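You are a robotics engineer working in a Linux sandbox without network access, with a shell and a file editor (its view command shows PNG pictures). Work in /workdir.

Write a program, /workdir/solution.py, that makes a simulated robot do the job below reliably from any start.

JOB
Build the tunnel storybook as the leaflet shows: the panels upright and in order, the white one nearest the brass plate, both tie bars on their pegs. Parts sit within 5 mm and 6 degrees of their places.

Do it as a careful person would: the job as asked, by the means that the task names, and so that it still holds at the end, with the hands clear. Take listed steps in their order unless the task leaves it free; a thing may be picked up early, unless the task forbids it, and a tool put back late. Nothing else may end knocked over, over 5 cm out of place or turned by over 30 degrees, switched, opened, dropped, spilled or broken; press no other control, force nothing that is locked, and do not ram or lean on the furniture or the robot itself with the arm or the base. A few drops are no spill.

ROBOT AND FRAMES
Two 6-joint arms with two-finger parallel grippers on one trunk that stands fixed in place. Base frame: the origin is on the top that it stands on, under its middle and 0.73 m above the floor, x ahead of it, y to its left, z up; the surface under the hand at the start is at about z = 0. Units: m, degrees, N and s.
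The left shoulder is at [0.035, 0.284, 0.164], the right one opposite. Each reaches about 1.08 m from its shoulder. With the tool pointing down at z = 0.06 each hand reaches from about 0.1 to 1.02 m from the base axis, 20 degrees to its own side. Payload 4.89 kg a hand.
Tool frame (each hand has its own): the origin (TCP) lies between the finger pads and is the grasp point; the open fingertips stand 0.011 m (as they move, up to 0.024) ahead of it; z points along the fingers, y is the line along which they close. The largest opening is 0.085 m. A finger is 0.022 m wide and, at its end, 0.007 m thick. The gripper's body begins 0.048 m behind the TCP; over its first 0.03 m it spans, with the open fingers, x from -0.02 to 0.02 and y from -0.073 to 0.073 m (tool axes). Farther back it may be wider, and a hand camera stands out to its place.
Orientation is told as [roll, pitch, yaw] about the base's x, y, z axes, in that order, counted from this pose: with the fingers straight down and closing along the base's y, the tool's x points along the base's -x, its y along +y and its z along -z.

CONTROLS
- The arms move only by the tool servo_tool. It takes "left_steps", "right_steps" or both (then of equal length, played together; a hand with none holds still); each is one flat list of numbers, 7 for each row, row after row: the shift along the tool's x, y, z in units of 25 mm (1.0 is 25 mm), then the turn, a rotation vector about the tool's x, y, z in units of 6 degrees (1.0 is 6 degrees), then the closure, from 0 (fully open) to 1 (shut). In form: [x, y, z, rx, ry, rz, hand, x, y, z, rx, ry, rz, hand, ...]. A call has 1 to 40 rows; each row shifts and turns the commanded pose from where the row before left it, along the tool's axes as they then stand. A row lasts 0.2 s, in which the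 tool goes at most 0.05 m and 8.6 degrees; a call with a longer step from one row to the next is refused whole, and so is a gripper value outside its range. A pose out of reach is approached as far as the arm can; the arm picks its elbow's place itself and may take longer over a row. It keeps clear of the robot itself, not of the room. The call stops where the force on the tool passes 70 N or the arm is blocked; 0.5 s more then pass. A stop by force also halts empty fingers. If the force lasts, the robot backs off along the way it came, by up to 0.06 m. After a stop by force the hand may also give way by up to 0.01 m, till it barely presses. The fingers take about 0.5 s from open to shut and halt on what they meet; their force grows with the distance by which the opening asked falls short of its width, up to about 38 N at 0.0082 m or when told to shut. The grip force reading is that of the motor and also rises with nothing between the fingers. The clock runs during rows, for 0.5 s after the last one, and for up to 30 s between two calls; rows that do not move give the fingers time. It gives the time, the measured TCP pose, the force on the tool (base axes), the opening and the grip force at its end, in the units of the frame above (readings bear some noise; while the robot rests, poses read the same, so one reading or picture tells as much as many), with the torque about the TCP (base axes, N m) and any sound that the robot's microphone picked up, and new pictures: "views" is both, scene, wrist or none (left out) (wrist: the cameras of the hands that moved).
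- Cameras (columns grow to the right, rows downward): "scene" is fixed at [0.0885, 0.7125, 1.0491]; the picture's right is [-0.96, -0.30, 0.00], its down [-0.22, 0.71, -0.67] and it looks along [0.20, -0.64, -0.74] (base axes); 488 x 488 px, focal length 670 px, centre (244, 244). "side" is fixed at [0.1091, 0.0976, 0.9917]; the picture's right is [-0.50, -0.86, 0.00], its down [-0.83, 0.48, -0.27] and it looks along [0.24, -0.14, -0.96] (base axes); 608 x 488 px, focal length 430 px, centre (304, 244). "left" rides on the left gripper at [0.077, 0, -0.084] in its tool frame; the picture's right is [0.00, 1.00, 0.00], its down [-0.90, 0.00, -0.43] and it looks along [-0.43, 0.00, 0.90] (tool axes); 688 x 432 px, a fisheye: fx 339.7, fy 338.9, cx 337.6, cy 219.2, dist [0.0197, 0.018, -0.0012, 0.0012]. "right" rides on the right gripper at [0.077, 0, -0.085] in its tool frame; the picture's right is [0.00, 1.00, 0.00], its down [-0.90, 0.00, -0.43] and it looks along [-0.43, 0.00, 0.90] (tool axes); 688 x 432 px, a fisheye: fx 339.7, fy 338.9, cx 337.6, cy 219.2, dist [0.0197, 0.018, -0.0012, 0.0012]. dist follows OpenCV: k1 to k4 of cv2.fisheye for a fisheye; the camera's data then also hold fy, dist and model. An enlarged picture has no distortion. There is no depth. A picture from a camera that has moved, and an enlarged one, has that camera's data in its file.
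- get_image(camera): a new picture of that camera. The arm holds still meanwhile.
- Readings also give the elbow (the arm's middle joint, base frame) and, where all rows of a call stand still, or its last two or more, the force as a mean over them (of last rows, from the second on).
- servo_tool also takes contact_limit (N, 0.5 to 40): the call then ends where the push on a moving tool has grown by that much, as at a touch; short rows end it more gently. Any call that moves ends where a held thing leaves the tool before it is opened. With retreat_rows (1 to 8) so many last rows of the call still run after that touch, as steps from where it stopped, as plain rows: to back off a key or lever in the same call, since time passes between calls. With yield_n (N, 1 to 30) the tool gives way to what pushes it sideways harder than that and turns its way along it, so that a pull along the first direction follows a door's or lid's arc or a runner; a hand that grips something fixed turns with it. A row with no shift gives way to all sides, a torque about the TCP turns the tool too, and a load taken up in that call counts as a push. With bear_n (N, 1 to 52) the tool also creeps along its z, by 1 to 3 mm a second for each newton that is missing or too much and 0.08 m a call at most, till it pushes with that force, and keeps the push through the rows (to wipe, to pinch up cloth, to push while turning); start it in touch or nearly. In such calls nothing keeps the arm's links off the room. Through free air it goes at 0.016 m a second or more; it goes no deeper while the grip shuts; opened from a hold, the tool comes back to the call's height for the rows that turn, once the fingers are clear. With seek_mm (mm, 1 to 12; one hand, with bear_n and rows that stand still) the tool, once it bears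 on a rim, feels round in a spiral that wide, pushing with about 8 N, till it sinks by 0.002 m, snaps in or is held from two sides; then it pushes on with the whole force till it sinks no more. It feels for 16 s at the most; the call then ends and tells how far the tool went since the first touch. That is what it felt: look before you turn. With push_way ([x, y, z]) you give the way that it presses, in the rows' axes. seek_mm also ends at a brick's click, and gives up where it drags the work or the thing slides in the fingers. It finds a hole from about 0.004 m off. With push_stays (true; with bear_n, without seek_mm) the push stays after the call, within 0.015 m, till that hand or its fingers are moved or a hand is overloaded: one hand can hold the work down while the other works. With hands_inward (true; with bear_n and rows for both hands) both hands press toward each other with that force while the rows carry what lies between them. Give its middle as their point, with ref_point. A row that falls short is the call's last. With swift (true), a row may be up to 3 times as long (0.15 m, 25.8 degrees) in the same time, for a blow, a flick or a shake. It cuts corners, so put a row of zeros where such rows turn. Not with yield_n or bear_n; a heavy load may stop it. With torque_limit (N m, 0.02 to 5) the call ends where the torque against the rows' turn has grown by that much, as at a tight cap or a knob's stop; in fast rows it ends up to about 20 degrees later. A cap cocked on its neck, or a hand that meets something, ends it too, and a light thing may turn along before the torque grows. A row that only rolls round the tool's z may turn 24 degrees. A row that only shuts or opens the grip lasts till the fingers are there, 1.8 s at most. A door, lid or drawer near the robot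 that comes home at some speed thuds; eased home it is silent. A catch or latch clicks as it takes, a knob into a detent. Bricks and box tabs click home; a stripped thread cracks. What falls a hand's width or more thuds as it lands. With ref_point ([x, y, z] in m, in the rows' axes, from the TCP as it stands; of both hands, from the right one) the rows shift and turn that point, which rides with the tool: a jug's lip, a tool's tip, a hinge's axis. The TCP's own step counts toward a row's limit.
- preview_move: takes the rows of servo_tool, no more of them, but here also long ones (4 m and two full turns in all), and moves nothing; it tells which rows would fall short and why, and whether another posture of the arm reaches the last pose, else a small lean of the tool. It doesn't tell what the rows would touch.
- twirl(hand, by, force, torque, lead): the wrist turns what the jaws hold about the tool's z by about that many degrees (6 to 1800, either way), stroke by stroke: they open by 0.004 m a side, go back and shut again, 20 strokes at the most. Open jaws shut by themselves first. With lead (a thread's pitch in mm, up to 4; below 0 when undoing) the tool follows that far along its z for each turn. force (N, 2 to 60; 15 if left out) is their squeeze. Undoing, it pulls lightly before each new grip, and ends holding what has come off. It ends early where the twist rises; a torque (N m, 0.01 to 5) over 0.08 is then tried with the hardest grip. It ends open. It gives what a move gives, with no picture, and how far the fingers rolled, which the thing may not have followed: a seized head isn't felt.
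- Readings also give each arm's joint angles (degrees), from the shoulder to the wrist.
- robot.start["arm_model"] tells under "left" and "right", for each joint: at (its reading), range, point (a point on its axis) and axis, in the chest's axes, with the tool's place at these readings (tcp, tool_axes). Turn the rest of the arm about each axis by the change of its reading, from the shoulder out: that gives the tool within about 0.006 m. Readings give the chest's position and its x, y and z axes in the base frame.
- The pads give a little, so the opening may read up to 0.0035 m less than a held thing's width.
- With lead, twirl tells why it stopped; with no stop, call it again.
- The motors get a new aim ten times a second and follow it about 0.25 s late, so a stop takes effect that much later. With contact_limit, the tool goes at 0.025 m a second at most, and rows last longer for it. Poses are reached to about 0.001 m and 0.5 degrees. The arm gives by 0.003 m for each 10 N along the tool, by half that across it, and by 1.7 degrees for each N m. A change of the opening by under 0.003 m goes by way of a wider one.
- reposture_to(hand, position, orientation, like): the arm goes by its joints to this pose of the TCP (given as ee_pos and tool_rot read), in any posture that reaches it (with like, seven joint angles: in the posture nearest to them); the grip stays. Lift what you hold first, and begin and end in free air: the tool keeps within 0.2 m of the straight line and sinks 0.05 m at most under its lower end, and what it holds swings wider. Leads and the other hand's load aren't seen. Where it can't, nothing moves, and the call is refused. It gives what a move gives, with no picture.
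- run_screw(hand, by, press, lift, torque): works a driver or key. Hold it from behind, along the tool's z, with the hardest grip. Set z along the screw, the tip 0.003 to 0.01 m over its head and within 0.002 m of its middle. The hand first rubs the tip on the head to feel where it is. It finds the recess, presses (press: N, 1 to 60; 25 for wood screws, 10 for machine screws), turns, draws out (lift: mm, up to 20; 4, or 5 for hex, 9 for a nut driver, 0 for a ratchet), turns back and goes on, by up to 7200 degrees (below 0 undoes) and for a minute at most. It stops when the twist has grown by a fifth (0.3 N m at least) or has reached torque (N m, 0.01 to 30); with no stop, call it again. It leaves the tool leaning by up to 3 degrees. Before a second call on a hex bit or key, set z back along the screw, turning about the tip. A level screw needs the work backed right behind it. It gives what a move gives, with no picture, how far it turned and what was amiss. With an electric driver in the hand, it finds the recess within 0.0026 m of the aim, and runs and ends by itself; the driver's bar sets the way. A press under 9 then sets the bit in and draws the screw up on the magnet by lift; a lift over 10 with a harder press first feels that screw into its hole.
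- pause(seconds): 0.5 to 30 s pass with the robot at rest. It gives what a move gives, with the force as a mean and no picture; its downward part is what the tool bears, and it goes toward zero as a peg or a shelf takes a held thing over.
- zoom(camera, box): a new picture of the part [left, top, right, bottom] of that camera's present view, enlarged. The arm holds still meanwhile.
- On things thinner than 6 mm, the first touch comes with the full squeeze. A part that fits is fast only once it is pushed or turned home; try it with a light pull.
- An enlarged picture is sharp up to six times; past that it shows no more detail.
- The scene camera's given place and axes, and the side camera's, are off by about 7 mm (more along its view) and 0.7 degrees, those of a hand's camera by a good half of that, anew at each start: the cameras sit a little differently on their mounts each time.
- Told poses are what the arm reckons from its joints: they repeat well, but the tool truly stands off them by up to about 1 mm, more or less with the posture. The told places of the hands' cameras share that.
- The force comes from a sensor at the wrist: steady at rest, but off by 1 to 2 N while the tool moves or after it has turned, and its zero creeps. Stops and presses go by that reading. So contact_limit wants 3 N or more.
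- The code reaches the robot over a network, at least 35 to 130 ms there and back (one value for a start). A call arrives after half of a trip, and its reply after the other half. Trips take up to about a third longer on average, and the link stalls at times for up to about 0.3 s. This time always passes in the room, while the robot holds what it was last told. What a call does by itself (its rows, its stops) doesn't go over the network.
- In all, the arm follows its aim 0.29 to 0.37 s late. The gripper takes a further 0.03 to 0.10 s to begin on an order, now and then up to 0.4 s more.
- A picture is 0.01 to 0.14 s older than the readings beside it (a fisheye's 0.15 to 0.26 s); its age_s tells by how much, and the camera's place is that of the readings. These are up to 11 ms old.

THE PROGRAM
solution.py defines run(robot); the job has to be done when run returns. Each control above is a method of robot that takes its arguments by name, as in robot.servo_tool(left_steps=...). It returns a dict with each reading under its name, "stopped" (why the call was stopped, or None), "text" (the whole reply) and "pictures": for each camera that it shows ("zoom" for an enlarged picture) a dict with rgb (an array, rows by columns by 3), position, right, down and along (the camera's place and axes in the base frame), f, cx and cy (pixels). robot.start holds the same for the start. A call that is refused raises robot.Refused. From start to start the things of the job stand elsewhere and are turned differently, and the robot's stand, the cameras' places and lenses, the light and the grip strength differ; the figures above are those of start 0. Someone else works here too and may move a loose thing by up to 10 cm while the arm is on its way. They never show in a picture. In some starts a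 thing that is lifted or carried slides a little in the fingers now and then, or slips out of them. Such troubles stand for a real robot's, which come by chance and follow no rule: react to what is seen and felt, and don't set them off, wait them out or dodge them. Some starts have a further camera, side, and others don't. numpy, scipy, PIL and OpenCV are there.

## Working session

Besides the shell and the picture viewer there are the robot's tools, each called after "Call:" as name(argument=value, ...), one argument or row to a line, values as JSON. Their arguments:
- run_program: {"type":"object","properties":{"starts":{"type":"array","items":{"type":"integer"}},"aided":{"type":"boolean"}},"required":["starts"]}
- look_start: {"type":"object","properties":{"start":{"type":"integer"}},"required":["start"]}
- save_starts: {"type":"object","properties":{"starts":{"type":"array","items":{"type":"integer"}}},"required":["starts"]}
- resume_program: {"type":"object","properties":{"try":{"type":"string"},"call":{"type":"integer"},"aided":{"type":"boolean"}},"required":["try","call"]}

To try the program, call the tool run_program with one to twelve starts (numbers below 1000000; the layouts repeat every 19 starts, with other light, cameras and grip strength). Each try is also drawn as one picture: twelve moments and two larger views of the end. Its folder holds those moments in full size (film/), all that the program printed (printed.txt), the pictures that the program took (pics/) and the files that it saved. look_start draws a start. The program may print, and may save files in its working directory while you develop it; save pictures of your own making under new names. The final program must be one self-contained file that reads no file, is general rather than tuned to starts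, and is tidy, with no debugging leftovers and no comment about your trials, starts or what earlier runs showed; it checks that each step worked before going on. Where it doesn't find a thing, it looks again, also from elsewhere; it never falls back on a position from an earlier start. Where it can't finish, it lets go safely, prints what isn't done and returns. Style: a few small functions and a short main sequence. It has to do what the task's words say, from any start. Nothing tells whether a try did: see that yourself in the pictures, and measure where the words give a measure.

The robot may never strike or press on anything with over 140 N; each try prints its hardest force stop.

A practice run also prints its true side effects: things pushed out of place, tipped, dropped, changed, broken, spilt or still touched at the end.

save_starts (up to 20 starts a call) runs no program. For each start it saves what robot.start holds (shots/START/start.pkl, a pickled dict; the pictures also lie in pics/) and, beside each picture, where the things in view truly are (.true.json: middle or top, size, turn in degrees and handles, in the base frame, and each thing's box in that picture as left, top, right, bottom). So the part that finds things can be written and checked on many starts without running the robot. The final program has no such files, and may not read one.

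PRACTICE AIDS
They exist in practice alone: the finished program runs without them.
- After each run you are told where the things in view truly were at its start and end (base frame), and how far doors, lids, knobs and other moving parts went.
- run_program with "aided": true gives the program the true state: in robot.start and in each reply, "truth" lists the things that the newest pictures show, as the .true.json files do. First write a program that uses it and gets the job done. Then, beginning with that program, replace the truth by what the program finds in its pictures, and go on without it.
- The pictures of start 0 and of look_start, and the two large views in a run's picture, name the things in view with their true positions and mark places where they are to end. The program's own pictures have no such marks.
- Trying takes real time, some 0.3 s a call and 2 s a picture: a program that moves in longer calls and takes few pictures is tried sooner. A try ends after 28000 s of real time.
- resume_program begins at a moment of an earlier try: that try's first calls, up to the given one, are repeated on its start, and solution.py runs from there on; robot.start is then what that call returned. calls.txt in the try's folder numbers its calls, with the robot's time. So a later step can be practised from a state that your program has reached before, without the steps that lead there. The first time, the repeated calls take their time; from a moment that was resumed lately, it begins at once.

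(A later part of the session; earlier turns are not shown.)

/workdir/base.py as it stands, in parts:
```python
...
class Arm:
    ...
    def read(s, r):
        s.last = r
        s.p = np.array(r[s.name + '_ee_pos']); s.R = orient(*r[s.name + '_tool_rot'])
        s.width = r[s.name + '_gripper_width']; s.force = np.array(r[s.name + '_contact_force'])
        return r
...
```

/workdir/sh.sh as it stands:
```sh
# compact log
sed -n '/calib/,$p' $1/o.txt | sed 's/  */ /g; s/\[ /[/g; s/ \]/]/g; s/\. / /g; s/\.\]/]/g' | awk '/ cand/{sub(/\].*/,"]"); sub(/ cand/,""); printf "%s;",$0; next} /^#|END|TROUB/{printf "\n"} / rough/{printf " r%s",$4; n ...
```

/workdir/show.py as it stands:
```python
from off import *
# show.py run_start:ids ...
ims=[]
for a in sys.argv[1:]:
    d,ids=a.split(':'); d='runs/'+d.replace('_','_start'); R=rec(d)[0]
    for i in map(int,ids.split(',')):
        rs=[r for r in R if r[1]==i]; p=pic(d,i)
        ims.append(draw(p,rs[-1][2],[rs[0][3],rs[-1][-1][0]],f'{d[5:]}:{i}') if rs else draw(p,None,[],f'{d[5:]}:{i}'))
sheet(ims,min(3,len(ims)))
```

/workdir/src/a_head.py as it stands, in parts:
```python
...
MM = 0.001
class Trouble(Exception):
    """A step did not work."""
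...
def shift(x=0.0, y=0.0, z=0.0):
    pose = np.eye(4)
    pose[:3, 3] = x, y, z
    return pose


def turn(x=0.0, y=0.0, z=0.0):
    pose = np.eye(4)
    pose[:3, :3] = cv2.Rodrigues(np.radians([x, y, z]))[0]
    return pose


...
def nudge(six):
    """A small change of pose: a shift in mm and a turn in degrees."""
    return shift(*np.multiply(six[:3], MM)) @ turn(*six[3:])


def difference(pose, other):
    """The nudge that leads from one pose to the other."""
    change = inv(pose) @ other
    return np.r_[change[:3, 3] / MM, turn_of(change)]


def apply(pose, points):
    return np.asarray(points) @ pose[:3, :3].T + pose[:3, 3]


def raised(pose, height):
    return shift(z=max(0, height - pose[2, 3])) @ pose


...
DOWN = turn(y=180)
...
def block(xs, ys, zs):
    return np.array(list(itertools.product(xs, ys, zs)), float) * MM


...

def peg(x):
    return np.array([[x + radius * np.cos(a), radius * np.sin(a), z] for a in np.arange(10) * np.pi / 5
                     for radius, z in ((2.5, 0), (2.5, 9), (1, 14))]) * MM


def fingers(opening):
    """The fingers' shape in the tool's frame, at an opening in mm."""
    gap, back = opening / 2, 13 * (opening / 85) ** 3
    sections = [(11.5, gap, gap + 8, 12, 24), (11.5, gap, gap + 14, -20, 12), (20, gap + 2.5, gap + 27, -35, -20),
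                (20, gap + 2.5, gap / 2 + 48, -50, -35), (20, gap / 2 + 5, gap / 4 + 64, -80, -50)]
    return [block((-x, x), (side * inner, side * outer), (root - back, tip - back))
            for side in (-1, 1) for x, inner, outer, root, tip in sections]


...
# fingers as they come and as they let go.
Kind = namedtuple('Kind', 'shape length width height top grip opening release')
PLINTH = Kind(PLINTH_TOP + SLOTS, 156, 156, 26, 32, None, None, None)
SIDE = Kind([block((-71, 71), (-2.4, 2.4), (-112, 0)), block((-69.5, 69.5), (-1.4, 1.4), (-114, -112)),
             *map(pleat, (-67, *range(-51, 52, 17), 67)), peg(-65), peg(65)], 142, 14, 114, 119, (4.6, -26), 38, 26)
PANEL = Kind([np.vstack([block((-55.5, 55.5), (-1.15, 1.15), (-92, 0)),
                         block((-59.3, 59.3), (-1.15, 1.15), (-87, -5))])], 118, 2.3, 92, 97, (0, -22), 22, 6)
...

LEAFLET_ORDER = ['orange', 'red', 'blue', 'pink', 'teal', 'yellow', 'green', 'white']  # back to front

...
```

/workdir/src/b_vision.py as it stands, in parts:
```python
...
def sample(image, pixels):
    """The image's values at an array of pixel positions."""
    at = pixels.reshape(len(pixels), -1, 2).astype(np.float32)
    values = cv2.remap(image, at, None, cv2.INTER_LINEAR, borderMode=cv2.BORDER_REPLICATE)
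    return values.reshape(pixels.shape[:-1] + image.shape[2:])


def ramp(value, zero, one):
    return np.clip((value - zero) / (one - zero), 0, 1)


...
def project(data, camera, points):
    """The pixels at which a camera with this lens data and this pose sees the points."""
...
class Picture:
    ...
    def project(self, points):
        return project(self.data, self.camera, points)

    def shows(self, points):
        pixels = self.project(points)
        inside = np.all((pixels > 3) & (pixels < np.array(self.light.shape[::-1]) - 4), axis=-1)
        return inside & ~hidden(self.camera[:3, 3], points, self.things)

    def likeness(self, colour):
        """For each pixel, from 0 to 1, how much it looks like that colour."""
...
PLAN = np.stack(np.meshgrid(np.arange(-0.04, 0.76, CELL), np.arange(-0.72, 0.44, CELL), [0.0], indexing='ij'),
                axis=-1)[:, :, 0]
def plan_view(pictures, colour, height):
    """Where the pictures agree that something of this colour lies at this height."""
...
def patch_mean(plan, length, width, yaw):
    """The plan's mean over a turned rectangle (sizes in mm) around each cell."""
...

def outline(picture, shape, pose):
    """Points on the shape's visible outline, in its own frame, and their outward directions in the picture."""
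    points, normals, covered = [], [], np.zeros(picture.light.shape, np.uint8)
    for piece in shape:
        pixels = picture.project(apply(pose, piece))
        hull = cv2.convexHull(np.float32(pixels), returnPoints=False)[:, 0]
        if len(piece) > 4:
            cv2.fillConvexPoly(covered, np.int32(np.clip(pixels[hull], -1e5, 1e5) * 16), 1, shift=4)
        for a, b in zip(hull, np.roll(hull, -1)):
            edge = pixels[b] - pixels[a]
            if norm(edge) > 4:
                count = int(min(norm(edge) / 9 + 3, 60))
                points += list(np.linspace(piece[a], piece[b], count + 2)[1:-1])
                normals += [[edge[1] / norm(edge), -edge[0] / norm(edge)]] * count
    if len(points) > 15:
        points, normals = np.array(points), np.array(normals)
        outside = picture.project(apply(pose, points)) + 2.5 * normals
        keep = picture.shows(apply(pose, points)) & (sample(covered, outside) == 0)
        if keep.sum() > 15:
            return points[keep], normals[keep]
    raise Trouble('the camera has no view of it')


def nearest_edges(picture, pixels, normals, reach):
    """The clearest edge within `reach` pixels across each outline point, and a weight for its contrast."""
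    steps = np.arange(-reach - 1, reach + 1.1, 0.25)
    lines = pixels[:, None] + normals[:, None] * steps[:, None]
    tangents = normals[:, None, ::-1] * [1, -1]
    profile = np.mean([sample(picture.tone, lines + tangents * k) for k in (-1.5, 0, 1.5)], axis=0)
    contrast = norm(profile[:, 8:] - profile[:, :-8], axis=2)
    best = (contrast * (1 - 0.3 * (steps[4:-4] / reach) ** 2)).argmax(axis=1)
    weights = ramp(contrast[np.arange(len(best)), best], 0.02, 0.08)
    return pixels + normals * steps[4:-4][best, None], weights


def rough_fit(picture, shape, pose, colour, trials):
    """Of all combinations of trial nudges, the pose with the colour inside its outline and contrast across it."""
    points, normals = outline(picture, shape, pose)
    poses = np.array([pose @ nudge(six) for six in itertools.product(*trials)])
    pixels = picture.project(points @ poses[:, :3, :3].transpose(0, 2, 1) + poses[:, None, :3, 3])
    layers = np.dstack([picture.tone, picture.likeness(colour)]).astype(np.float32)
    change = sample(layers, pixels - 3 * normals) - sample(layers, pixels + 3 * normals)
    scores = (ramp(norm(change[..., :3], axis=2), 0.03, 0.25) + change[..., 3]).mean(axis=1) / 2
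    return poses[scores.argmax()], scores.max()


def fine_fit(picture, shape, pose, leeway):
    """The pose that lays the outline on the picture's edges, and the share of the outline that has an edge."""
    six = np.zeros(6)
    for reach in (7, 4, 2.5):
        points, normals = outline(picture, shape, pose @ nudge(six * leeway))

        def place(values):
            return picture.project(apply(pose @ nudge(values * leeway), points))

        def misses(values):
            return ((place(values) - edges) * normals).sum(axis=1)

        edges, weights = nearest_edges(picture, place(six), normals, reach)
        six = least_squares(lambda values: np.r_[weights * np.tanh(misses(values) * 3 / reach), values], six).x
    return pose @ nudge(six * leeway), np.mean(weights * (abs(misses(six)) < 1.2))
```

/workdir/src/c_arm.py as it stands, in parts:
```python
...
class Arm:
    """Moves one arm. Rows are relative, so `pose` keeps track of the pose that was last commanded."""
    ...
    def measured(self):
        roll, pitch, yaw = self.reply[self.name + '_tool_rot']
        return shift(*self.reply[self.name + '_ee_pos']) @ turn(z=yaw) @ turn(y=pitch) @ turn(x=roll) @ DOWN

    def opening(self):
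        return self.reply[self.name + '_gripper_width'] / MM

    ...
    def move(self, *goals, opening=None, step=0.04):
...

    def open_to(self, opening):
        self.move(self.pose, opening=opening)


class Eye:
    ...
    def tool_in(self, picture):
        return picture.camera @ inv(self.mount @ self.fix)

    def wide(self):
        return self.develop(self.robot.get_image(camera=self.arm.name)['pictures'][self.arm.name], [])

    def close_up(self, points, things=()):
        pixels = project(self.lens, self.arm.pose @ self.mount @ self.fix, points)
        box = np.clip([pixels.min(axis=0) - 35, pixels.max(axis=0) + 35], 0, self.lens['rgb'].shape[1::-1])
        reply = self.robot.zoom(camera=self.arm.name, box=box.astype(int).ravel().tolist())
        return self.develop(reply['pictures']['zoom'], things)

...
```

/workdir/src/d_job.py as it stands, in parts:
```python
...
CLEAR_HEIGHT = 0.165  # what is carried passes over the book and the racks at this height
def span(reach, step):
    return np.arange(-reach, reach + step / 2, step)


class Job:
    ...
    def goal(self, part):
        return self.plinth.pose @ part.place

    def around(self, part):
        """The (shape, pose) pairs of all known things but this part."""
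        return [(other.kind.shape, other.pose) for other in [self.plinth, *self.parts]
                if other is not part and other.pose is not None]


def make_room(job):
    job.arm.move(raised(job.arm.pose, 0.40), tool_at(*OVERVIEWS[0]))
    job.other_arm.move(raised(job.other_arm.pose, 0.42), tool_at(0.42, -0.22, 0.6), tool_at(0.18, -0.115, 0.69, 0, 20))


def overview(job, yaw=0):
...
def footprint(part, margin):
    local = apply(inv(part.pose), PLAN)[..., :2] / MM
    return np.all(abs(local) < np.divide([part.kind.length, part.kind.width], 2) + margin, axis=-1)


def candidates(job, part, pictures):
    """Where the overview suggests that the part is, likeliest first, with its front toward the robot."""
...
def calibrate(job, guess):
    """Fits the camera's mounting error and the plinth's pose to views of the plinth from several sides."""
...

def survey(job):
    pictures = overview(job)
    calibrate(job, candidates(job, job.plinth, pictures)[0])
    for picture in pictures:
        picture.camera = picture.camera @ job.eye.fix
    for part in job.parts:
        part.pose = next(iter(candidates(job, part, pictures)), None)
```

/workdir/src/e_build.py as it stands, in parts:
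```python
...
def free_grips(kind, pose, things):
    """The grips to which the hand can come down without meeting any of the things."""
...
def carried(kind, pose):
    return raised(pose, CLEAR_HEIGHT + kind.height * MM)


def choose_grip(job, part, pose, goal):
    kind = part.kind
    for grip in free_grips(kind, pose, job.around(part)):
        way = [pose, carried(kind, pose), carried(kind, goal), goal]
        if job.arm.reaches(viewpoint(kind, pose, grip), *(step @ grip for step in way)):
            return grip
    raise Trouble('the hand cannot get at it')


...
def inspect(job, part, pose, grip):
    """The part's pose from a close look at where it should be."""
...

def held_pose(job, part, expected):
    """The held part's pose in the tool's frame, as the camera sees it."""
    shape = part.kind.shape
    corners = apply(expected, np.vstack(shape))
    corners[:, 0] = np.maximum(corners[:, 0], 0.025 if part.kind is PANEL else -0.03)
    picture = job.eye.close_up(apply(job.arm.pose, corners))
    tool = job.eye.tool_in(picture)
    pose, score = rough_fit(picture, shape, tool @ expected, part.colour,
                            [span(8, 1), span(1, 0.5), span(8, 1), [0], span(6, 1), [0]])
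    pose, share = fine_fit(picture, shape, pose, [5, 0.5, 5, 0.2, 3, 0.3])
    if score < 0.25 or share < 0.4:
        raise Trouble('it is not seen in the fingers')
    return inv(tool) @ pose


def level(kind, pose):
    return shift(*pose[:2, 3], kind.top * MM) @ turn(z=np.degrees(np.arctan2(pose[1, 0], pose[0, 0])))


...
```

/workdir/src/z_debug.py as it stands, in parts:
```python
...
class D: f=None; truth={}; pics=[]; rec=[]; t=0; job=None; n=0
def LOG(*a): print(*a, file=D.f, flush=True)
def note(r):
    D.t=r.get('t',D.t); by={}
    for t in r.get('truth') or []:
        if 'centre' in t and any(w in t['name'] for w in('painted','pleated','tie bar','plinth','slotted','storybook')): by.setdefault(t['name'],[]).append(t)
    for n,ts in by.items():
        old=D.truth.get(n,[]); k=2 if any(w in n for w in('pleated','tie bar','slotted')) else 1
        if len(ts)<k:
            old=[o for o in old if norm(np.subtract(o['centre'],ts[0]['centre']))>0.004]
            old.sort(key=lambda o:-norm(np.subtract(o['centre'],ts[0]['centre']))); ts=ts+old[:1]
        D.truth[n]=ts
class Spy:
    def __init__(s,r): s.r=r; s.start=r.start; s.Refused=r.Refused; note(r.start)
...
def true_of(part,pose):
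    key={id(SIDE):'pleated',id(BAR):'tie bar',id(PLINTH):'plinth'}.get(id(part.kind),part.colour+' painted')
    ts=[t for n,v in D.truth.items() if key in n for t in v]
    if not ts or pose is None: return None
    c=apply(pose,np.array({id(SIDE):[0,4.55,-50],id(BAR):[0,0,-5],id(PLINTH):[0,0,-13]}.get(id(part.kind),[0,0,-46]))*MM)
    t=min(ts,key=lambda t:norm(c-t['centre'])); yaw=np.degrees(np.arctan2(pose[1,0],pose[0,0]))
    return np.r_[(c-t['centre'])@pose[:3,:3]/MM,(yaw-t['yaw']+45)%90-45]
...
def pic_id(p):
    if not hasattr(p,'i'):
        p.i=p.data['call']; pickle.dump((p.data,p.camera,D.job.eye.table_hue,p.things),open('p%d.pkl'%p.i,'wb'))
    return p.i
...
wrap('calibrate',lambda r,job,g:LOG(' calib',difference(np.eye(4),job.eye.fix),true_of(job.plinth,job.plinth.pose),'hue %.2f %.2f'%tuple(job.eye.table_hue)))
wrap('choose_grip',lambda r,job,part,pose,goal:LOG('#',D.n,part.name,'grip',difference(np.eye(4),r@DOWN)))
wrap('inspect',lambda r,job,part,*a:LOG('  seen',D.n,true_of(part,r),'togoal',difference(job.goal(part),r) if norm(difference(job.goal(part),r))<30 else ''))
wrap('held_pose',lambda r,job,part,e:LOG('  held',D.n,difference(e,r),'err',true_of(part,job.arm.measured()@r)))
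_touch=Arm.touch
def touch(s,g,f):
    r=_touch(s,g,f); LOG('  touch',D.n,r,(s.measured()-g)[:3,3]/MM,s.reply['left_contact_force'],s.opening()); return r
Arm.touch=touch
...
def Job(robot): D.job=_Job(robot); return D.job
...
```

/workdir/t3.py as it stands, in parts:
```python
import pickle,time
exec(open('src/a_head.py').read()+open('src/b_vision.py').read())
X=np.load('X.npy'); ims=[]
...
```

Call:
resume_program(
  try="011_start0",
  call=51,
)

```text
start 0: the program ran to its end; ended at 190 s after 20 calls; force stops 0; side effects: tb side is still touched; picture: runs/012_start0/film.png
truly, at the start (base frame, m): black pleated side middle [0.457, 0.128, 0.069], turned 167.0 degrees; black pleated side middle [0.452, -0.294, 0.069], turned 176.0 degrees; white painted panel middle [0.357, -0.288, 0.051], turned -94.0 degrees; green painted panel middle [0.277, 0.169, 0.051], turned -103.0 degrees; yellow painted panel middle [0.268, -0.283, 0.051], turned -94.0 degrees; teal painted panel middle [0.409, 0.139, 0.051], turned -103.0 degrees; pink painted panel middle [0.402, -0.291, 0.051], turned -94.0 degrees; blue painted panel middle [0.321, 0.159, 0.051], turned -103.0 degrees; red painted panel middle [0.312, -0.286, 0.051], turned -94.0 degrees; orange painted panel middle [0.365, 0.149, 0.051], turned -103.0 degrees; dark tie bar middle [0.167, -0.347, 0.005], turned 80.0 degrees; dark tie bar middle [0.473, -0.094, 0.005], turned 80.0 degrees; storybook leaflet middle [0.624, -0.062, 0.133], turned -90.0 degrees; slotted rack middle [0.373, 0.147, 0.01], turned -103.0 degrees; slotted rack middle [0.365, -0.289, 0.01], turned -94.0 degrees; brown front cover middle [0.49, 0.442, 0.014], turned -90.0 degrees
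truly, at the end (base frame, m): black pleated side middle [0.34, -0.122, 0.105], turned 90.0 degrees; black pleated side middle [0.34, -0.005, 0.076], turned -90.0 degrees; white painted panel middle [0.357, -0.288, 0.051], turned -94.0 degrees; green painted panel middle [0.276, 0.169, 0.051], turned -103.0 degrees; yellow painted panel middle [0.267, -0.283, 0.051], turned -94.0 degrees; teal painted panel middle [0.407, 0.139, 0.051], turned -103.0 degrees; pink painted panel middle [0.402, -0.291, 0.051], turned -94.0 degrees; blue painted panel middle [0.32, 0.159, 0.051], turned -103.0 degrees; red painted panel middle [0.312, -0.286, 0.051], turned -94.0 degrees; orange painted panel middle [0.364, 0.149, 0.051], turned -103.0 degrees; dark tie bar middle [0.167, -0.347, 0.005], turned 80.0 degrees; dark tie bar middle [0.473, -0.094, 0.005], turned 80.0 degrees; dark wooden plinth middle [0.339, -0.063, 0.019], turned -90.0 degrees; slotted rack middle [0.365, -0.289, 0.01], turned -94.0 degrees; storybook leaflet middle [0.624, -0.062, 0.133], turned -90.0 degrees; slotted rack middle [0.371, 0.148, 0.01], turned -103.0 degrees
truly, parts that move: orange page flap turns from 180 (shut) to 0 (open) degrees: -0 at the start, -0 to -0 on the way, -0 at the end
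```

```bash
cd /workdir; cat runs/012*/o.txt | cut -c1-500
```

```text
  touch 2 True [ 0.4 -0.3  5.5] [0.6, -1.0, 0.8] 14.0
0 0 [  0.4  -0.3 -35.5]
   [  1.1   0.4 -36.3] [-2.9, -0.6, 7.5] 17.200000000000003 ["left joints allow a turn about the tool's z of: [40.0, -300.0]", 'the left tool went since the first touch: [0.0004, 0.0007, -0.0003]']
  touch 6 True [ 0.  -0.1 24.3] [-0.2, 0.1, -0.2] 14.0
0 1.5 [  0.    1.4 -16.7]
   [ -2.    1.6 -34.9] [12.9, -3.1, 8.7] 19.799999999999997 ["left joints allow a turn about the tool's z of: [40.0, -300.0]", 'the left tool went since the first touch: [-0.0023, 0.0008, 0.0012]']
  touch 10 True [ 0.1  0.  27.4] [0.1, -0.1, -1.3] 14.0
0 -4.5 [  0.1  -4.5 -13.6]
   STOP 11 stopped in row 2 (left hand): it sank and bears again, or is held from two sides; the commanded pose is now the measured one
   [  1.2   0.5 -36.8] [0.4, 0.3, 1.0] 11.699999999999989 ["left joints allow a turn about the tool's z of: [40.0, -300.0]", 'the left tool went since the first touch: [0.0, 0.0049, -0.0222]', 'stopped in row 2 (left hand): it sank and bears again, or is held from two sides; the commanded pose is now the measured one']
  touch 14 True [-0.4  0.3 21.8] [-0.4, 0.6, 0.6] 14.0
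3.5 -1.5 [  3.1  -1.2 -19.2]
   STOP 15 stopped in row 2 (left hand): it sank and bears again, or is held from two sides; the commanded pose is now the measured one
   [ -1.6  -1.8 -26.7] [0.1, -0.3, -0.1] 10.100000000000023 ["left joints allow a turn about the tool's z of: [40.0, -300.0]", 'the left tool went since the first touch: [-0.0044, 0.0003, -0.0072]', 'stopped in row 2 (left hand): it sank and bears again, or is held from two sides; the commanded pose is now the measured one']
  touch 18 True [ 0.6 -0.2 26.6] [0.8, 0.0, 0.2] 14.0
-2.5 0.5 [ -1.9   0.3 -14.4]
   STOP 19 stopped in row 2 (left hand): it sank and bears again, or is held from two sides; the commanded pose is now the measured one
   [  1.2  -2.1 -37. ] [-0.3, 0.9, 1.6] 9.400000000000006 ["left joints allow a turn about the tool's z of: [40.0, -300.0]", 'the left tool went since the first touch: [0.0028, -0.0028, -0.0223]', 'stopped in row 2 (left hand): it sank and bears again, or is held from two sides; the commanded pose is now the measured one']
END calls 20 t 190.3 real 126 cpu 0
```

```bash
cd /workdir
cat > ed.py <<'E'
def sub(f,a,b):
    f='/workdir/src/'+f; s=open(f).read(); assert s.count(a)==1,(f,a,s.count(a)); open(f,'w').write(s.replace(a,b))
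def between(f,a,b,new):
    f='/workdir/src/'+f; s=open(f).read(); i=s.index(a); j=s.index(b,i) if b else len(s); open(f,'w').write(s[:i]+new+s[j:])
E
python - <<'E'
from ed import *
between('a_head.py','def peg(x)','def fingers','''def ring(x, radius, z):
    return np.array([[x + radius * np.cos(a), radius * np.sin(a), z] for a in np.arange(10) * np.pi / 5]) * MM


def peg(x):
    return np.vstack([ring(x, 2.5, 0), ring(x, 2.5, 9), ring(x, 1, 14)])


''')
between('a_head.py','PANEL = Kind','LEAFLET_ORDER','''PANEL = Kind([np.vstack([block((-55.5, 55.5), (-1.15, 1.15), (-92, 0)), block((-59.3, 59.3), (-1.15, 1.15), (-87, -5))]),
              block((-55.5, 55.5), (-1.15, 1.15), [0])], 118, 2.3, 92, 97, (0, -22), 22, 6, 94)
BAR = Kind([block((-74, 74), (-7, 7), (-10, 0)), ring(-63.25, 3, 0), ring(63.25, 3, 0)],
           148, 14, 10, 10, (0, -8.5), 28, 22, 14)

''')
sub('a_head.py',"opening release')","opening release entry')")
sub('a_head.py',"None, None, None)","None, None, None, None)")
sub('a_head.py',"38, 26)","38, 26, 20)")
between('b_vision.py','def outline','def nearest_edges','''def outline(picture, shape, pose):
    """Points on the shape's visible outline and marks, in its frame, and their outward directions in the picture."""
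    rows, covered = [], np.zeros(picture.light.shape, np.uint8)
    for piece in shape:
        pixels = picture.project(apply(pose, piece))
        hull = cv2.convexHull(np.float32(pixels), returnPoints=False)[:, 0]
        solid = np.ptp(piece[:, 2]) > 0
        if solid:
            cv2.fillConvexPoly(covered, np.int32(np.clip(pixels[hull], -1e5, 1e5) * 16), 1, shift=4)
        for a, b in zip(hull, np.roll(hull, -1)):
            (right, down), length = pixels[b] - pixels[a], norm(pixels[b] - pixels[a])
            rows += [[*point, down / length, -right / length, solid]
                     for point in np.linspace(piece[a], piece[b], int(1.6 * np.sqrt(length)))[1:-1]]
    points, normals, solid = np.split(np.reshape(rows, (-1, 6)), [3, 5], axis=1)
    outside = picture.project(apply(pose, points)) + 2.5 * normals
    keep = picture.shows(apply(pose, points)) & (sample(covered, outside) * solid[:, 0] == 0)
    if keep.sum() < 15:
        raise Trouble('the camera has no view of it')
    return points[keep], normals[keep]


''')
between('b_vision.py','    poses = np.array([pose @ nudge(six)','def fine_fit','''    nudges = np.array(list(itertools.product(*trials)))
    poses = np.array([pose @ nudge(six) for six in nudges])
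    pixels = picture.project(points @ poses[:, :3, :3].transpose(0, 2, 1) + poses[:, None, :3, 3])
    layers = np.dstack([picture.tone, picture.likeness(colour)]).astype(np.float32)
    change = sample(layers, pixels - 3 * normals) - sample(layers, pixels + 3 * normals)
    scores = (ramp(norm(change[..., :3], axis=2), 0.03, 0.25) + change[..., 3]).mean(axis=1) / 2
    best = np.argmax(scores - 0.002 * norm(nudges, axis=1))
    return poses[best], scores[best]


''')
sub('c_arm.py','''    def open_to''','''    def feel_round(self):
        """Bears down lightly and circles until what the hand holds sinks in."""
        self.play([self.pose] * 3, bear_n=10, seek_mm=5, push_way=(-self.pose[2, :3]).tolist())
        self.pose = self.measured()

    def open_to''')
between('d_job.py','def survey',None,'''def find_parts(job, pictures):
    job.pictures = pictures
    loose = [part for part in job.parts if not part.built]
    for part in loose:
        part.pose = None
    for part in loose:
        part.pose, *part.guesses = candidates(job, part, pictures) or [None]


def survey(job):
    pictures = overview(job)
    calibrate(job, candidates(job, job.plinth, pictures)[0])
    for picture in pictures:
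        picture.camera = picture.camera @ job.eye.fix
    find_parts(job, pictures)


def free_spot(job, bar):
    """A pose for the bar on the bare table, with room all round it."""
    free = ramp(plan_view(job.pictures, 'table', 0), 0.2, 0.5) * (PLAN[..., 0] > 0.08) * (PLAN[..., 1] > -0.28)
    for other in [job.plinth, *job.parts]:
        if other is not bar and other.pose is not None:
            free *= ~footprint(other, 35)
    middle = 0.1 * norm(PLAN - [0.2, 0, 0], axis=-1)
    scores = np.array([patch_mean(free, BAR.length + 40, BAR.width + 80, yaw) - middle for yaw in range(0, 180, 30)])
    best, *cell = np.unravel_index(scores.argmax(), scores.shape)
    return shift(*PLAN[tuple(cell)][:2], BAR.top * MM) @ turn(z=30 * best)
''')
sub('e_build.py','''def choose_grip(job, part, pose, goal):
    kind = part.kind
    for grip in free_grips(kind, pose, job.around(part)):''','''def choose_grip(job, part, pose, goal, things):
    kind = part.kind
    for grip in free_grips(kind, pose, things):''')
between('e_build.py','def held_pose','def level','''def held_pose(job, part, expected):
    """The held part's pose in the tool's frame: between the pads it can only have slid or pivoted in its plane."""
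    shape = part.kind.shape
    corners = apply(expected, np.vstack(shape))
    if part.kind is PANEL:
        corners[:, 0] = np.maximum(corners[:, 0], corners[:, 0].max() - 0.03)
    picture = job.eye.close_up(apply(job.arm.pose, corners))
    start = job.eye.tool_in(picture) @ expected
    pose, score = rough_fit(picture, shape, start, part.colour,
                            [span(8, 1), span(1, 0.5), span(8, 1), [0], span(6, 1), [0]])
    pose, share = fine_fit(picture, shape, pose, [3, 0.5, 1, 0.2, 1, 0.3])
    if score < 0.25 or share < 0.4:
        raise Trouble('it is not seen in the fingers')
    return expected @ nudge(difference(start, pose) * [1, 0, 1, 0, 1, 0])


''')
between('e_build.py','def put',None,'''def lower(arm, kind, seat):
    """Lowers the held part until it bears; returns whether the tool has come down to the seat."""
    slack = (2 + kind.entry / 10) * MM
    arm.touch(shift(z=seat[2, 3] - slack - 2 * MM - arm.pose[2, 3]) @ arm.pose, 8)
    return arm.measured()[2, 3] < seat[2, 3] + slack


def put(job, part, grip, goal):
    arm, kind, held = job.arm, part.kind, inv(grip)
    hover = shift(z=(kind.entry + 16) * MM) @ goal
    arm.move(carried(kind, goal) @ grip, hover @ grip)
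    for _ in range(3):
        held = held_pose(job, part, held)
        seat = goal @ inv(held)
        arm.move(shift(z=(kind.entry + 8) * MM) @ seat)
        if lower(arm, kind, seat):
            break
        arm.feel_round()
        if lower(arm, kind, seat):
            break
        arm.move(raised(arm.pose, (hover @ inv(held))[2, 3]), step=0.02)
    else:
        raise Trouble('it does not go in')
    arm.open_to(kind.release)
    part.pose = goal
    arm.move(raised(arm.pose, CLEAR_HEIGHT + 0.025), step=0.02)


def guesses(job, part):
    """Where the part was last seen, then where new overviews suggest that it is."""
    for yaw in (None, 0, 90):
        if yaw is not None:
            find_parts(job, overview(job, yaw))
        if part.pose is not None:
            yield from [part.pose] + (part.guesses if yaw is not None else [])


def locate(job, part, goal):
    """Finds the part and returns the grip by which it can be brought to the goal."""
    for pose in guesses(job, part):
        try:
            grip = choose_grip(job, part, pose, goal, job.around(part))
            part.pose = inspect(job, part, pose, grip)
            return grip
        except Trouble:
            continue
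    raise Trouble('it was not found where the hand can get at it')


def bring(job, part, goal):
    grip = locate(job, part, goal)
    pick(job, part, grip)
    put(job, part, grip, goal)
    part.pose = inspect(job, part, goal, grip)


def set_bars_aside(job):
    """Moves a bar to a free spot if the finished book would keep the hand from it."""
    book = [(PLINTH.shape, job.plinth.pose)] + [(part.kind.shape, job.goal(part)) for part in job.parts]
    for bar in job.parts:
        if bar.kind is BAR and bar.pose is not None and norm((bar.pose - job.plinth.pose)[:2, 3]) < 0.22:
            try:
                choose_grip(job, bar, bar.pose, job.goal(bar), book)
            except Trouble:
                bring(job, bar, free_spot(job, bar))
''')
sub('z_debug.py',"lambda r,job,part,pose,goal:","lambda r,job,part,pose,goal,th:")
sub('z_debug.py',"#MORE",'''_play=Arm.play
def play(s,p,**k):
    r=_play(s,p,**k)
    if s.closure==1 and D.part:
        e=true_of(D.part,s.measured()@inv(D.grip))
        if e is not None and norm(e-D.e)>2.2: LOG('  SLID',D.n,-e,'w',s.opening(),'z %.3f'%s.pose[2,3]); D.e=e
    if 'seek_mm' in k: LOG('  SEEK',s.reply['text'].split('first touch')[-1][:30])
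    return r
Arm.play=play; D.part=None
_pick=pick
def pick(job,part,grip): D.part,D.grip,D.e=part,grip,np.zeros(4); return _pick(job,part,grip)
#MORE''')
sub('z_debug.py',"        D.truth[n]=ts\n","""        if len(D.truth.get(n,[]))==k and D.job and D.job.arm.closure<1:
            for t in ts:
                if min(norm(np.subtract(o['centre'],t['centre'])) for o in D.truth[n])>0.008: LOG('  MOVED',D.n,n,[o['centre'] for o in D.truth[n]],'->',t['centre'],t['yaw'],t.get('tilt'))
        D.truth[n]=ts
""")
sub('z_debug.py',"LOG('  touch',D.n,r,(s.measured()-g)[:3,3]/MM,s.reply['left_contact_force'],s.opening())","(r or s.closure==1) and LOG('  touch',int(r),'%.1f'%((s.measured()-g)[2,3]/MM))")
sub('z_debug.py',"LOG('  seen',D.n,true_of(part,r),'togoal',difference(job.goal(part),r) if norm(difference(job.goal(part),r))<30 else '')","LOG('  seen',D.n,true_of(part,r))")
sub('z_debug.py',"difference(e,r),'err'","difference(e,r)[[0,2,4]],'err'")
sub('z_debug.py',"'grip',difference(np.eye(4),r@DOWN))","np.r_[apply(r,[0,0,.024])[0]/MM,np.degrees(np.arcsin(r[0,2])),np.sign(r[0,0])])")
E
cat > src/y_test.py <<'E'
def run(robot):
    job=Job(robot); make_room(job); survey(job)
    try:
        set_bars_aside(job)
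        for part in job.parts:
            bring(job,part,job.goal(part)); part.built=True
    except Trouble as e:
        pic_id(job.eye.wide()); LOG('TROUBLE',e); robot.pause(seconds=2); pic_id(job.eye.wide())
E
sh mk.sh
```

```text
(no output)
```

Call:
run_program(
  starts=[0,2,4,5,8,11],
  aided=true,
)

```text
start 0: the program ran to its end; ended at 391 s after 251 calls; force stops 0; side effects: tb leaflet is still touched; picture: runs/013_start0/film.png
truly, at the start (base frame, m): black pleated side middle [0.457, 0.128, 0.069], turned 167.0 degrees; black pleated side middle [0.452, -0.294, 0.069], turned 176.0 degrees; white painted panel middle [0.357, -0.288, 0.051], turned -94.0 degrees; green painted panel middle [0.277, 0.169, 0.051], turned -103.0 degrees; yellow painted panel middle [0.268, -0.283, 0.051], turned -94.0 degrees; teal painted panel middle [0.409, 0.139, 0.051], turned -103.0 degrees; pink painted panel middle [0.402, -0.291, 0.051], turned -94.0 degrees; blue painted panel middle [0.321, 0.159, 0.051], turned -103.0 degrees; red painted panel middle [0.312, -0.286, 0.051], turned -94.0 degrees; orange painted panel middle [0.365, 0.149, 0.051], turned -103.0 degrees; dark tie bar middle [0.167, -0.347, 0.005], turned 80.0 degrees; dark tie bar middle [0.473, -0.094, 0.005], turned 80.0 degrees; storybook leaflet middle [0.624, -0.062, 0.133], turned -90.0 degrees; slotted rack middle [0.373, 0.147, 0.01], turned -103.0 degrees; slotted rack middle [0.365, -0.289, 0.01], turned -94.0 degrees; brown front cover middle [0.49, 0.442, 0.014], turned -90.0 degrees
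truly, at the end (base frame, m): black pleated side middle [0.345, -0.123, 0.082], turned 90.0 degrees; black pleated side middle [0.341, -0.002, 0.076], turned -90.0 degrees; white painted panel middle [0.283, -0.061, 0.078], turned -89.0 degrees; green painted panel middle [0.301, -0.061, 0.078], turned -89.0 degrees; yellow painted panel middle [0.318, -0.061, 0.078], turned -89.0 degrees; teal painted panel middle [0.335, -0.061, 0.078], turned -89.0 degrees; pink painted panel middle [0.352, -0.06, 0.078], turned -89.0 degrees; blue painted panel middle [0.369, -0.061, 0.078], turned -89.0 degrees; red painted panel middle [0.386, -0.06, 0.078], turned -89.0 degrees; orange painted panel middle [0.403, -0.061, 0.078], turned -89.0 degrees; dark tie bar middle [0.407, -0.072, 0.132], turned 88.0 degrees; dark tie bar middle [0.473, -0.094, 0.005], turned 80.0 degrees; storybook leaflet middle [0.635, -0.061, 0.133], turned -88.0 degrees; slotted rack middle [0.367, -0.289, 0.01], turned -94.0 degrees; dark wooden plinth middle [0.341, -0.062, 0.019], turned -90.0 degrees
truly, parts that move: orange page flap turns from 180 (shut) to 0 (open) degrees: -0 at the start, -0 to -0 on the way, -0 at the end; purple page flap turns from 180 (shut) to 0 (open) degrees: -0 at the start, -0 to -0 on the way, -0 at the end

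start 2: the program ran to its end; ended at 457 s after 232 calls; force stops 0; side effects: none; picture: runs/013_start2/film.png
truly, at the start (base frame, m): black pleated side middle [0.33, 0.039, 0.069], turned 177.0 degrees; black pleated side middle [0.403, -0.39, 0.069], turned -163.0 degrees; white painted panel middle [0.312, -0.417, 0.051], turned -73.0 degrees; green painted panel middle [0.146, 0.05, 0.051], turned -93.0 degrees; yellow painted panel middle [0.226, -0.442, 0.051], turned -73.0 degrees; teal painted panel middle [0.281, 0.042, 0.051], turned -93.0 degrees; pink painted panel middle [0.355, -0.404, 0.051], turned -73.0 degrees; blue painted panel middle [0.191, 0.047, 0.051], turned -93.0 degrees; red painted panel middle [0.269, -0.429, 0.051], turned -73.0 degrees; orange painted panel middle [0.236, 0.045, 0.051], turned -93.0 degrees; dark tie bar middle [0.096, -0.151, 0.005], turned -2.0 degrees; dark tie bar middle [0.419, -0.152, 0.005], turned -72.0 degrees; storybook leaflet middle [0.572, -0.192, 0.133], turned -92.0 degrees; slotted rack middle [0.32, -0.414, 0.01], turned -73.0 degrees; slotted rack middle [0.244, 0.044, 0.01], turned -93.0 degrees; brown front cover middle [0.44, 0.342, 0.014], turned -90.0 degrees
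truly, at the end (base frame, m): black pleated side middle [0.29, -0.221, 0.076], turned 90.0 degrees; black pleated side middle [0.29, -0.104, 0.076], turned -90.0 degrees; white painted panel middle [0.23, -0.161, 0.078], turned -91.0 degrees; green painted panel middle [0.247, -0.161, 0.078], turned -91.0 degrees; yellow painted panel middle [0.264, -0.161, 0.078], turned -91.0 degrees; teal painted panel middle [0.281, -0.161, 0.078], turned -91.0 degrees; pink painted panel middle [0.298, -0.162, 0.078], turned -91.0 degrees; blue painted panel middle [0.315, -0.162, 0.078], turned -91.0 degrees; red painted panel middle [0.332, -0.162, 0.078], turned -91.0 degrees; orange painted panel middle [0.349, -0.162, 0.078], turned -91.0 degrees; dark tie bar middle [0.227, -0.162, 0.131], turned 90.0 degrees; dark tie bar middle [0.354, -0.163, 0.131], turned -90.0 degrees; dark wooden plinth middle [0.29, -0.162, 0.019], turned -90.0 degrees; slotted rack middle [0.244, 0.045, 0.01], turned -93.0 degrees; slotted rack middle [0.32, -0.414, 0.01], turned -74.0 degrees; storybook leaflet middle [0.572, -0.192, 0.133], turned -92.0 degrees
truly, parts that move: orange page flap turns from 180 (shut) to 0 (open) degrees: -0 at the start, -0 to -0 on the way, -0 at the end; purple page flap turns from 180 (shut) to 0 (open) degrees: -0 at the start, -0 to -0 on the way, -0 at the end

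start 4: the program ran to its end; ended at 460 s after 231 calls; force stops 0; side effects: tb bar is still touched; picture: runs/013_start4/film.png
truly, at the start (base frame, m): black pleated side middle [0.421, 0.22, 0.069], turned -149.0 degrees; black pleated side middle [0.51, -0.306, 0.069], turned 173.0 degrees; white painted panel middle [0.416, -0.294, 0.051], turned -97.0 degrees; green painted panel middle [0.262, 0.126, 0.051], turned -59.0 degrees; yellow painted panel middle [0.326, -0.283, 0.051], turned -97.0 degrees; teal painted panel middle [0.378, 0.195, 0.051], turned -59.0 degrees; pink painted panel middle [0.46, -0.3, 0.051], turned -97.0 degrees; blue painted panel middle [0.301, 0.149, 0.051], turned -59.0 degrees; red painted panel middle [0.371, -0.288, 0.051], turned -97.0 degrees; orange painted panel middle [0.34, 0.172, 0.051], turned -59.0 degrees; dark tie bar middle [0.175, -0.317, 0.005], turned -154.0 degrees; dark tie bar middle [0.524, -0.079, 0.005], turned -103.0 degrees; storybook leaflet middle [0.672, -0.067, 0.133], turned -90.0 degrees; slotted rack middle [0.424, -0.295, 0.01], turned -97.0 degrees; dark wooden plinth middle [0.39, -0.062, 0.019], turned -90.0 degrees; brown front cover middle [0.54, 0.442, 0.014], turned -90.0 degrees
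truly, at the end (base frame, m): black pleated side middle [0.39, -0.005, 0.076], turned -90.0 degrees; black pleated side middle [0.39, -0.123, 0.076], turned 90.0 degrees; white painted panel middle [0.33, -0.065, 0.078], turned -90.0 degrees; green painted panel middle [0.347, -0.065, 0.078], turned -90.0 degrees; yellow painted panel middle [0.364, -0.065, 0.078], turned -90.0 degrees; teal painted panel middle [0.381, -0.065, 0.078], turned -90.0 degrees; pink painted panel middle [0.398, -0.065, 0.078], turned -90.0 degrees; blue painted panel middle [0.415, -0.065, 0.078], turned -90.0 degrees; red painted panel middle [0.432, -0.065, 0.078], turned -90.0 degrees; orange painted panel middle [0.449, -0.065, 0.078], turned -90.0 degrees; dark tie bar middle [0.447, -0.065, 0.131], turned -96.0 degrees; dark tie bar middle [0.326, -0.066, 0.16], turned -90.0 degrees; dark wooden plinth middle [0.39, -0.063, 0.019], turned -90.0 degrees; slotted rack middle [0.351, 0.179, 0.01], turned -59.0 degrees; slotted rack middle [0.428, -0.296, 0.01], turned -97.0 degrees; storybook leaflet middle [0.672, -0.067, 0.133], turned -90.0 degrees
truly, parts that move: orange page flap turns from 180 (shut) to 0 (open) degrees: -0 at the start, -0 to -0 on the way, -0 at the end; purple page flap turns from 180 (shut) to 0 (open) degrees: -0 at the start, -0 to -0 on the way, -0 at the end

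start 5: the program ran to its end; ended at 377 s after 209 calls; force stops 0; side effects: none; picture: runs/013_start5/film.png
truly, at the start (base frame, m): black pleated side middle [0.424, 0.15, 0.069], turned -178.0 degrees; black pleated side middle [0.441, -0.252, 0.069], turned -166.0 degrees; white painted panel middle [0.349, -0.275, 0.051], turned -76.0 degrees; green painted panel middle [0.24, 0.143, 0.051], turned -88.0 degrees; yellow painted panel middle [0.261, -0.296, 0.051], turned -76.0 degrees; teal painted panel middle [0.375, 0.148, 0.051], turned -88.0 degrees; pink painted panel middle [0.393, -0.264, 0.051], turned -76.0 degrees; blue painted panel middle [0.285, 0.145, 0.051], turned -88.0 degrees; red painted panel middle [0.305, -0.285, 0.051], turned -76.0 degrees; orange painted panel middle [0.33, 0.147, 0.051], turned -88.0 degrees; dark tie bar middle [0.134, -0.261, 0.005], turned 61.0 degrees; dark tie bar middle [0.143, -0.025, 0.005], turned 98.0 degrees; storybook leaflet middle [0.608, -0.098, 0.133], turned -88.0 degrees; brown front cover middle [0.49, 0.442, 0.014], turned -90.0 degrees; orange page flap middle [0.405, 0.42, 0.012], turned to -0.0 degrees (shut 180.0, open 0.0); slotted rack middle [0.357, -0.273, 0.01], turned -76.0 degrees
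truly, at the end (base frame, m): black pleated side middle [0.34, -0.003, 0.076], turned -90.0 degrees; black pleated side middle [0.34, -0.121, 0.076], turned 90.0 degrees; white painted panel middle [0.282, -0.062, 0.078], turned -90.0 degrees; green painted panel middle [0.299, -0.062, 0.078], turned -90.0 degrees; yellow painted panel middle [0.316, -0.062, 0.078], turned -90.0 degrees; teal painted panel middle [0.333, -0.062, 0.078], turned -90.0 degrees; pink painted panel middle [0.35, -0.062, 0.078], turned -90.0 degrees; blue painted panel middle [0.367, -0.062, 0.078], turned -90.0 degrees; red painted panel middle [0.383, -0.062, 0.078], turned -90.0 degrees; orange painted panel middle [0.4, -0.062, 0.078], turned -90.0 degrees; dark tie bar middle [0.275, -0.062, 0.131], turned 90.0 degrees; dark tie bar middle [0.404, -0.063, 0.131], turned 90.0 degrees; dark wooden plinth middle [0.341, -0.062, 0.019], turned -90.0 degrees; slotted rack middle [0.359, -0.272, 0.01], turned -76.0 degrees; slotted rack middle [0.338, 0.147, 0.01], turned -88.0 degrees; storybook leaflet middle [0.608, -0.098, 0.133], turned -88.0 degrees
truly, parts that move: orange page flap turns from 180 (shut) to 0 (open) degrees: -0 at the start, -0 to -0 on the way, -0 at the end; purple page flap turns from 180 (shut) to 0 (open) degrees: -0 at the start, -0 to -0 on the way, -0 at the end

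start 8: the program ran to its end; ended at 402 s after 214 calls; force stops 0; side effects: none; picture: runs/013_start8/film.png
truly, at the start (base frame, m): black pleated side middle [0.377, 0.147, 0.069], turned -174.0 degrees; black pleated side middle [0.428, -0.307, 0.069], turned 176.0 degrees; white painted panel middle [0.334, -0.3, 0.051], turned -94.0 degrees; green painted panel middle [0.194, 0.127, 0.051], turned -84.0 degrees; yellow painted panel middle [0.244, -0.293, 0.051], turned -94.0 degrees; teal painted panel middle [0.328, 0.141, 0.051], turned -84.0 degrees; pink painted panel middle [0.379, -0.303, 0.051], turned -94.0 degrees; blue painted panel middle [0.238, 0.132, 0.051], turned -84.0 degrees; red painted panel middle [0.289, -0.296, 0.051], turned -94.0 degrees; orange painted panel middle [0.283, 0.136, 0.051], turned -84.0 degrees; dark tie bar middle [0.203, -0.065, 0.005], turned -102.0 degrees; dark tie bar middle [0.515, -0.041, 0.005], turned 90.0 degrees; storybook leaflet middle [0.663, -0.075, 0.133], turned -86.0 degrees; dark wooden plinth middle [0.39, -0.062, 0.019], turned -90.0 degrees; brown front cover middle [0.54, 0.442, 0.014], turned -90.0 degrees; orange page flap middle [0.455, 0.42, 0.012], turned to -0.0 degrees (shut 180.0, open 0.0)
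truly, at the end (base frame, m): black pleated side middle [0.39, -0.122, 0.076], turned 90.0 degrees; black pleated side middle [0.39, -0.004, 0.076], turned -90.0 degrees; white painted panel middle [0.331, -0.064, 0.078], turned -90.0 degrees; green painted panel middle [0.349, -0.063, 0.078], turned -90.0 degrees; yellow painted panel middle [0.365, -0.064, 0.078], turned -90.0 degrees; teal painted panel middle [0.382, -0.063, 0.078], turned -90.0 degrees; pink painted panel middle [0.4, -0.063, 0.078], turned -90.0 degrees; blue painted panel middle [0.416, -0.063, 0.078], turned -90.0 degrees; red painted panel middle [0.433, -0.063, 0.078], turned -90.0 degrees; orange painted panel middle [0.45, -0.063, 0.078], turned -90.0 degrees; dark tie bar middle [0.325, -0.064, 0.131], turned -90.0 degrees; dark tie bar middle [0.454, -0.064, 0.131], turned 90.0 degrees; dark wooden plinth middle [0.391, -0.063, 0.019], turned -90.0 degrees; slotted rack middle [0.345, -0.301, 0.01], turned -94.0 degrees; slotted rack middle [0.295, 0.138, 0.01], turned -84.0 degrees; storybook leaflet middle [0.663, -0.075, 0.133], turned -86.0 degrees
truly, parts that move: orange page flap turns from 180 (shut) to 0 (open) degrees: -0 at the start, -0 to -0 on the way, -0 at the end; purple page flap turns from 180 (shut) to 0 (open) degrees: -0 at the start, -0 to -0 on the way, -0 at the end

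start 11: the program ran to its end; ended at 426 s after 235 calls; force stops 0; side effects: none; picture: runs/013_start11/film.png
truly, at the start (base frame, m): black pleated side middle [0.509, 0.082, 0.069], turned 171.0 degrees; black pleated side middle [0.484, -0.33, 0.069], turned -169.0 degrees; white painted panel middle [0.391, -0.347, 0.051], turned -79.0 degrees; green painted panel middle [0.326, 0.11, 0.051], turned -99.0 degrees; yellow painted panel middle [0.303, -0.364, 0.051], turned -79.0 degrees; teal painted panel middle [0.46, 0.089, 0.051], turned -99.0 degrees; pink painted panel middle [0.435, -0.339, 0.051], turned -79.0 degrees; blue painted panel middle [0.371, 0.103, 0.051], turned -99.0 degrees; red painted panel middle [0.347, -0.356, 0.051], turned -79.0 degrees; orange painted panel middle [0.415, 0.096, 0.051], turned -99.0 degrees; dark tie bar middle [0.197, -0.175, 0.005], turned 168.0 degrees; dark tie bar middle [0.513, -0.157, 0.005], turned -93.0 degrees; storybook leaflet middle [0.662, -0.157, 0.133], turned -91.0 degrees; brown front cover middle [0.54, 0.392, 0.014], turned -90.0 degrees; slotted rack middle [0.423, 0.095, 0.01], turned -99.0 degrees; orange page flap middle [0.455, 0.37, 0.012], turned to -0.0 degrees (shut 180.0, open 0.0)
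truly, at the end (base frame, m): black pleated side middle [0.391, -0.171, 0.076], turned 90.0 degrees; black pleated side middle [0.391, -0.054, 0.076], turned -90.0 degrees; white painted panel middle [0.332, -0.112, 0.078], turned -90.0 degrees; green painted panel middle [0.348, -0.112, 0.078], turned -90.0 degrees; yellow painted panel middle [0.366, -0.112, 0.078], turned -89.0 degrees; teal painted panel middle [0.383, -0.112, 0.078], turned -90.0 degrees; pink painted panel middle [0.4, -0.112, 0.078], turned -90.0 degrees; blue painted panel middle [0.417, -0.112, 0.078], turned -90.0 degrees; red painted panel middle [0.433, -0.112, 0.078], turned -90.0 degrees; orange painted panel middle [0.45, -0.112, 0.078], turned -90.0 degrees; dark tie bar middle [0.456, -0.112, 0.131], turned 90.0 degrees; dark tie bar middle [0.326, -0.113, 0.131], turned -90.0 degrees; dark wooden plinth middle [0.391, -0.112, 0.019], turned -90.0 degrees; slotted rack middle [0.412, -0.344, 0.01], turned -79.0 degrees; slotted rack middle [0.437, 0.093, 0.01], turned -99.0 degrees; storybook leaflet middle [0.704, -0.204, 0.133], turned -90.0 degrees
truly, parts that move: orange page flap turns from 180 (shut) to 0 (open) degrees: -0 at the start, -0 to -0 on the way, -0 at the end; purple page flap turns from 180 (shut) to 0 (open) degrees: -0 at the start, -0 to -0 on the way, -0 at the end
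```

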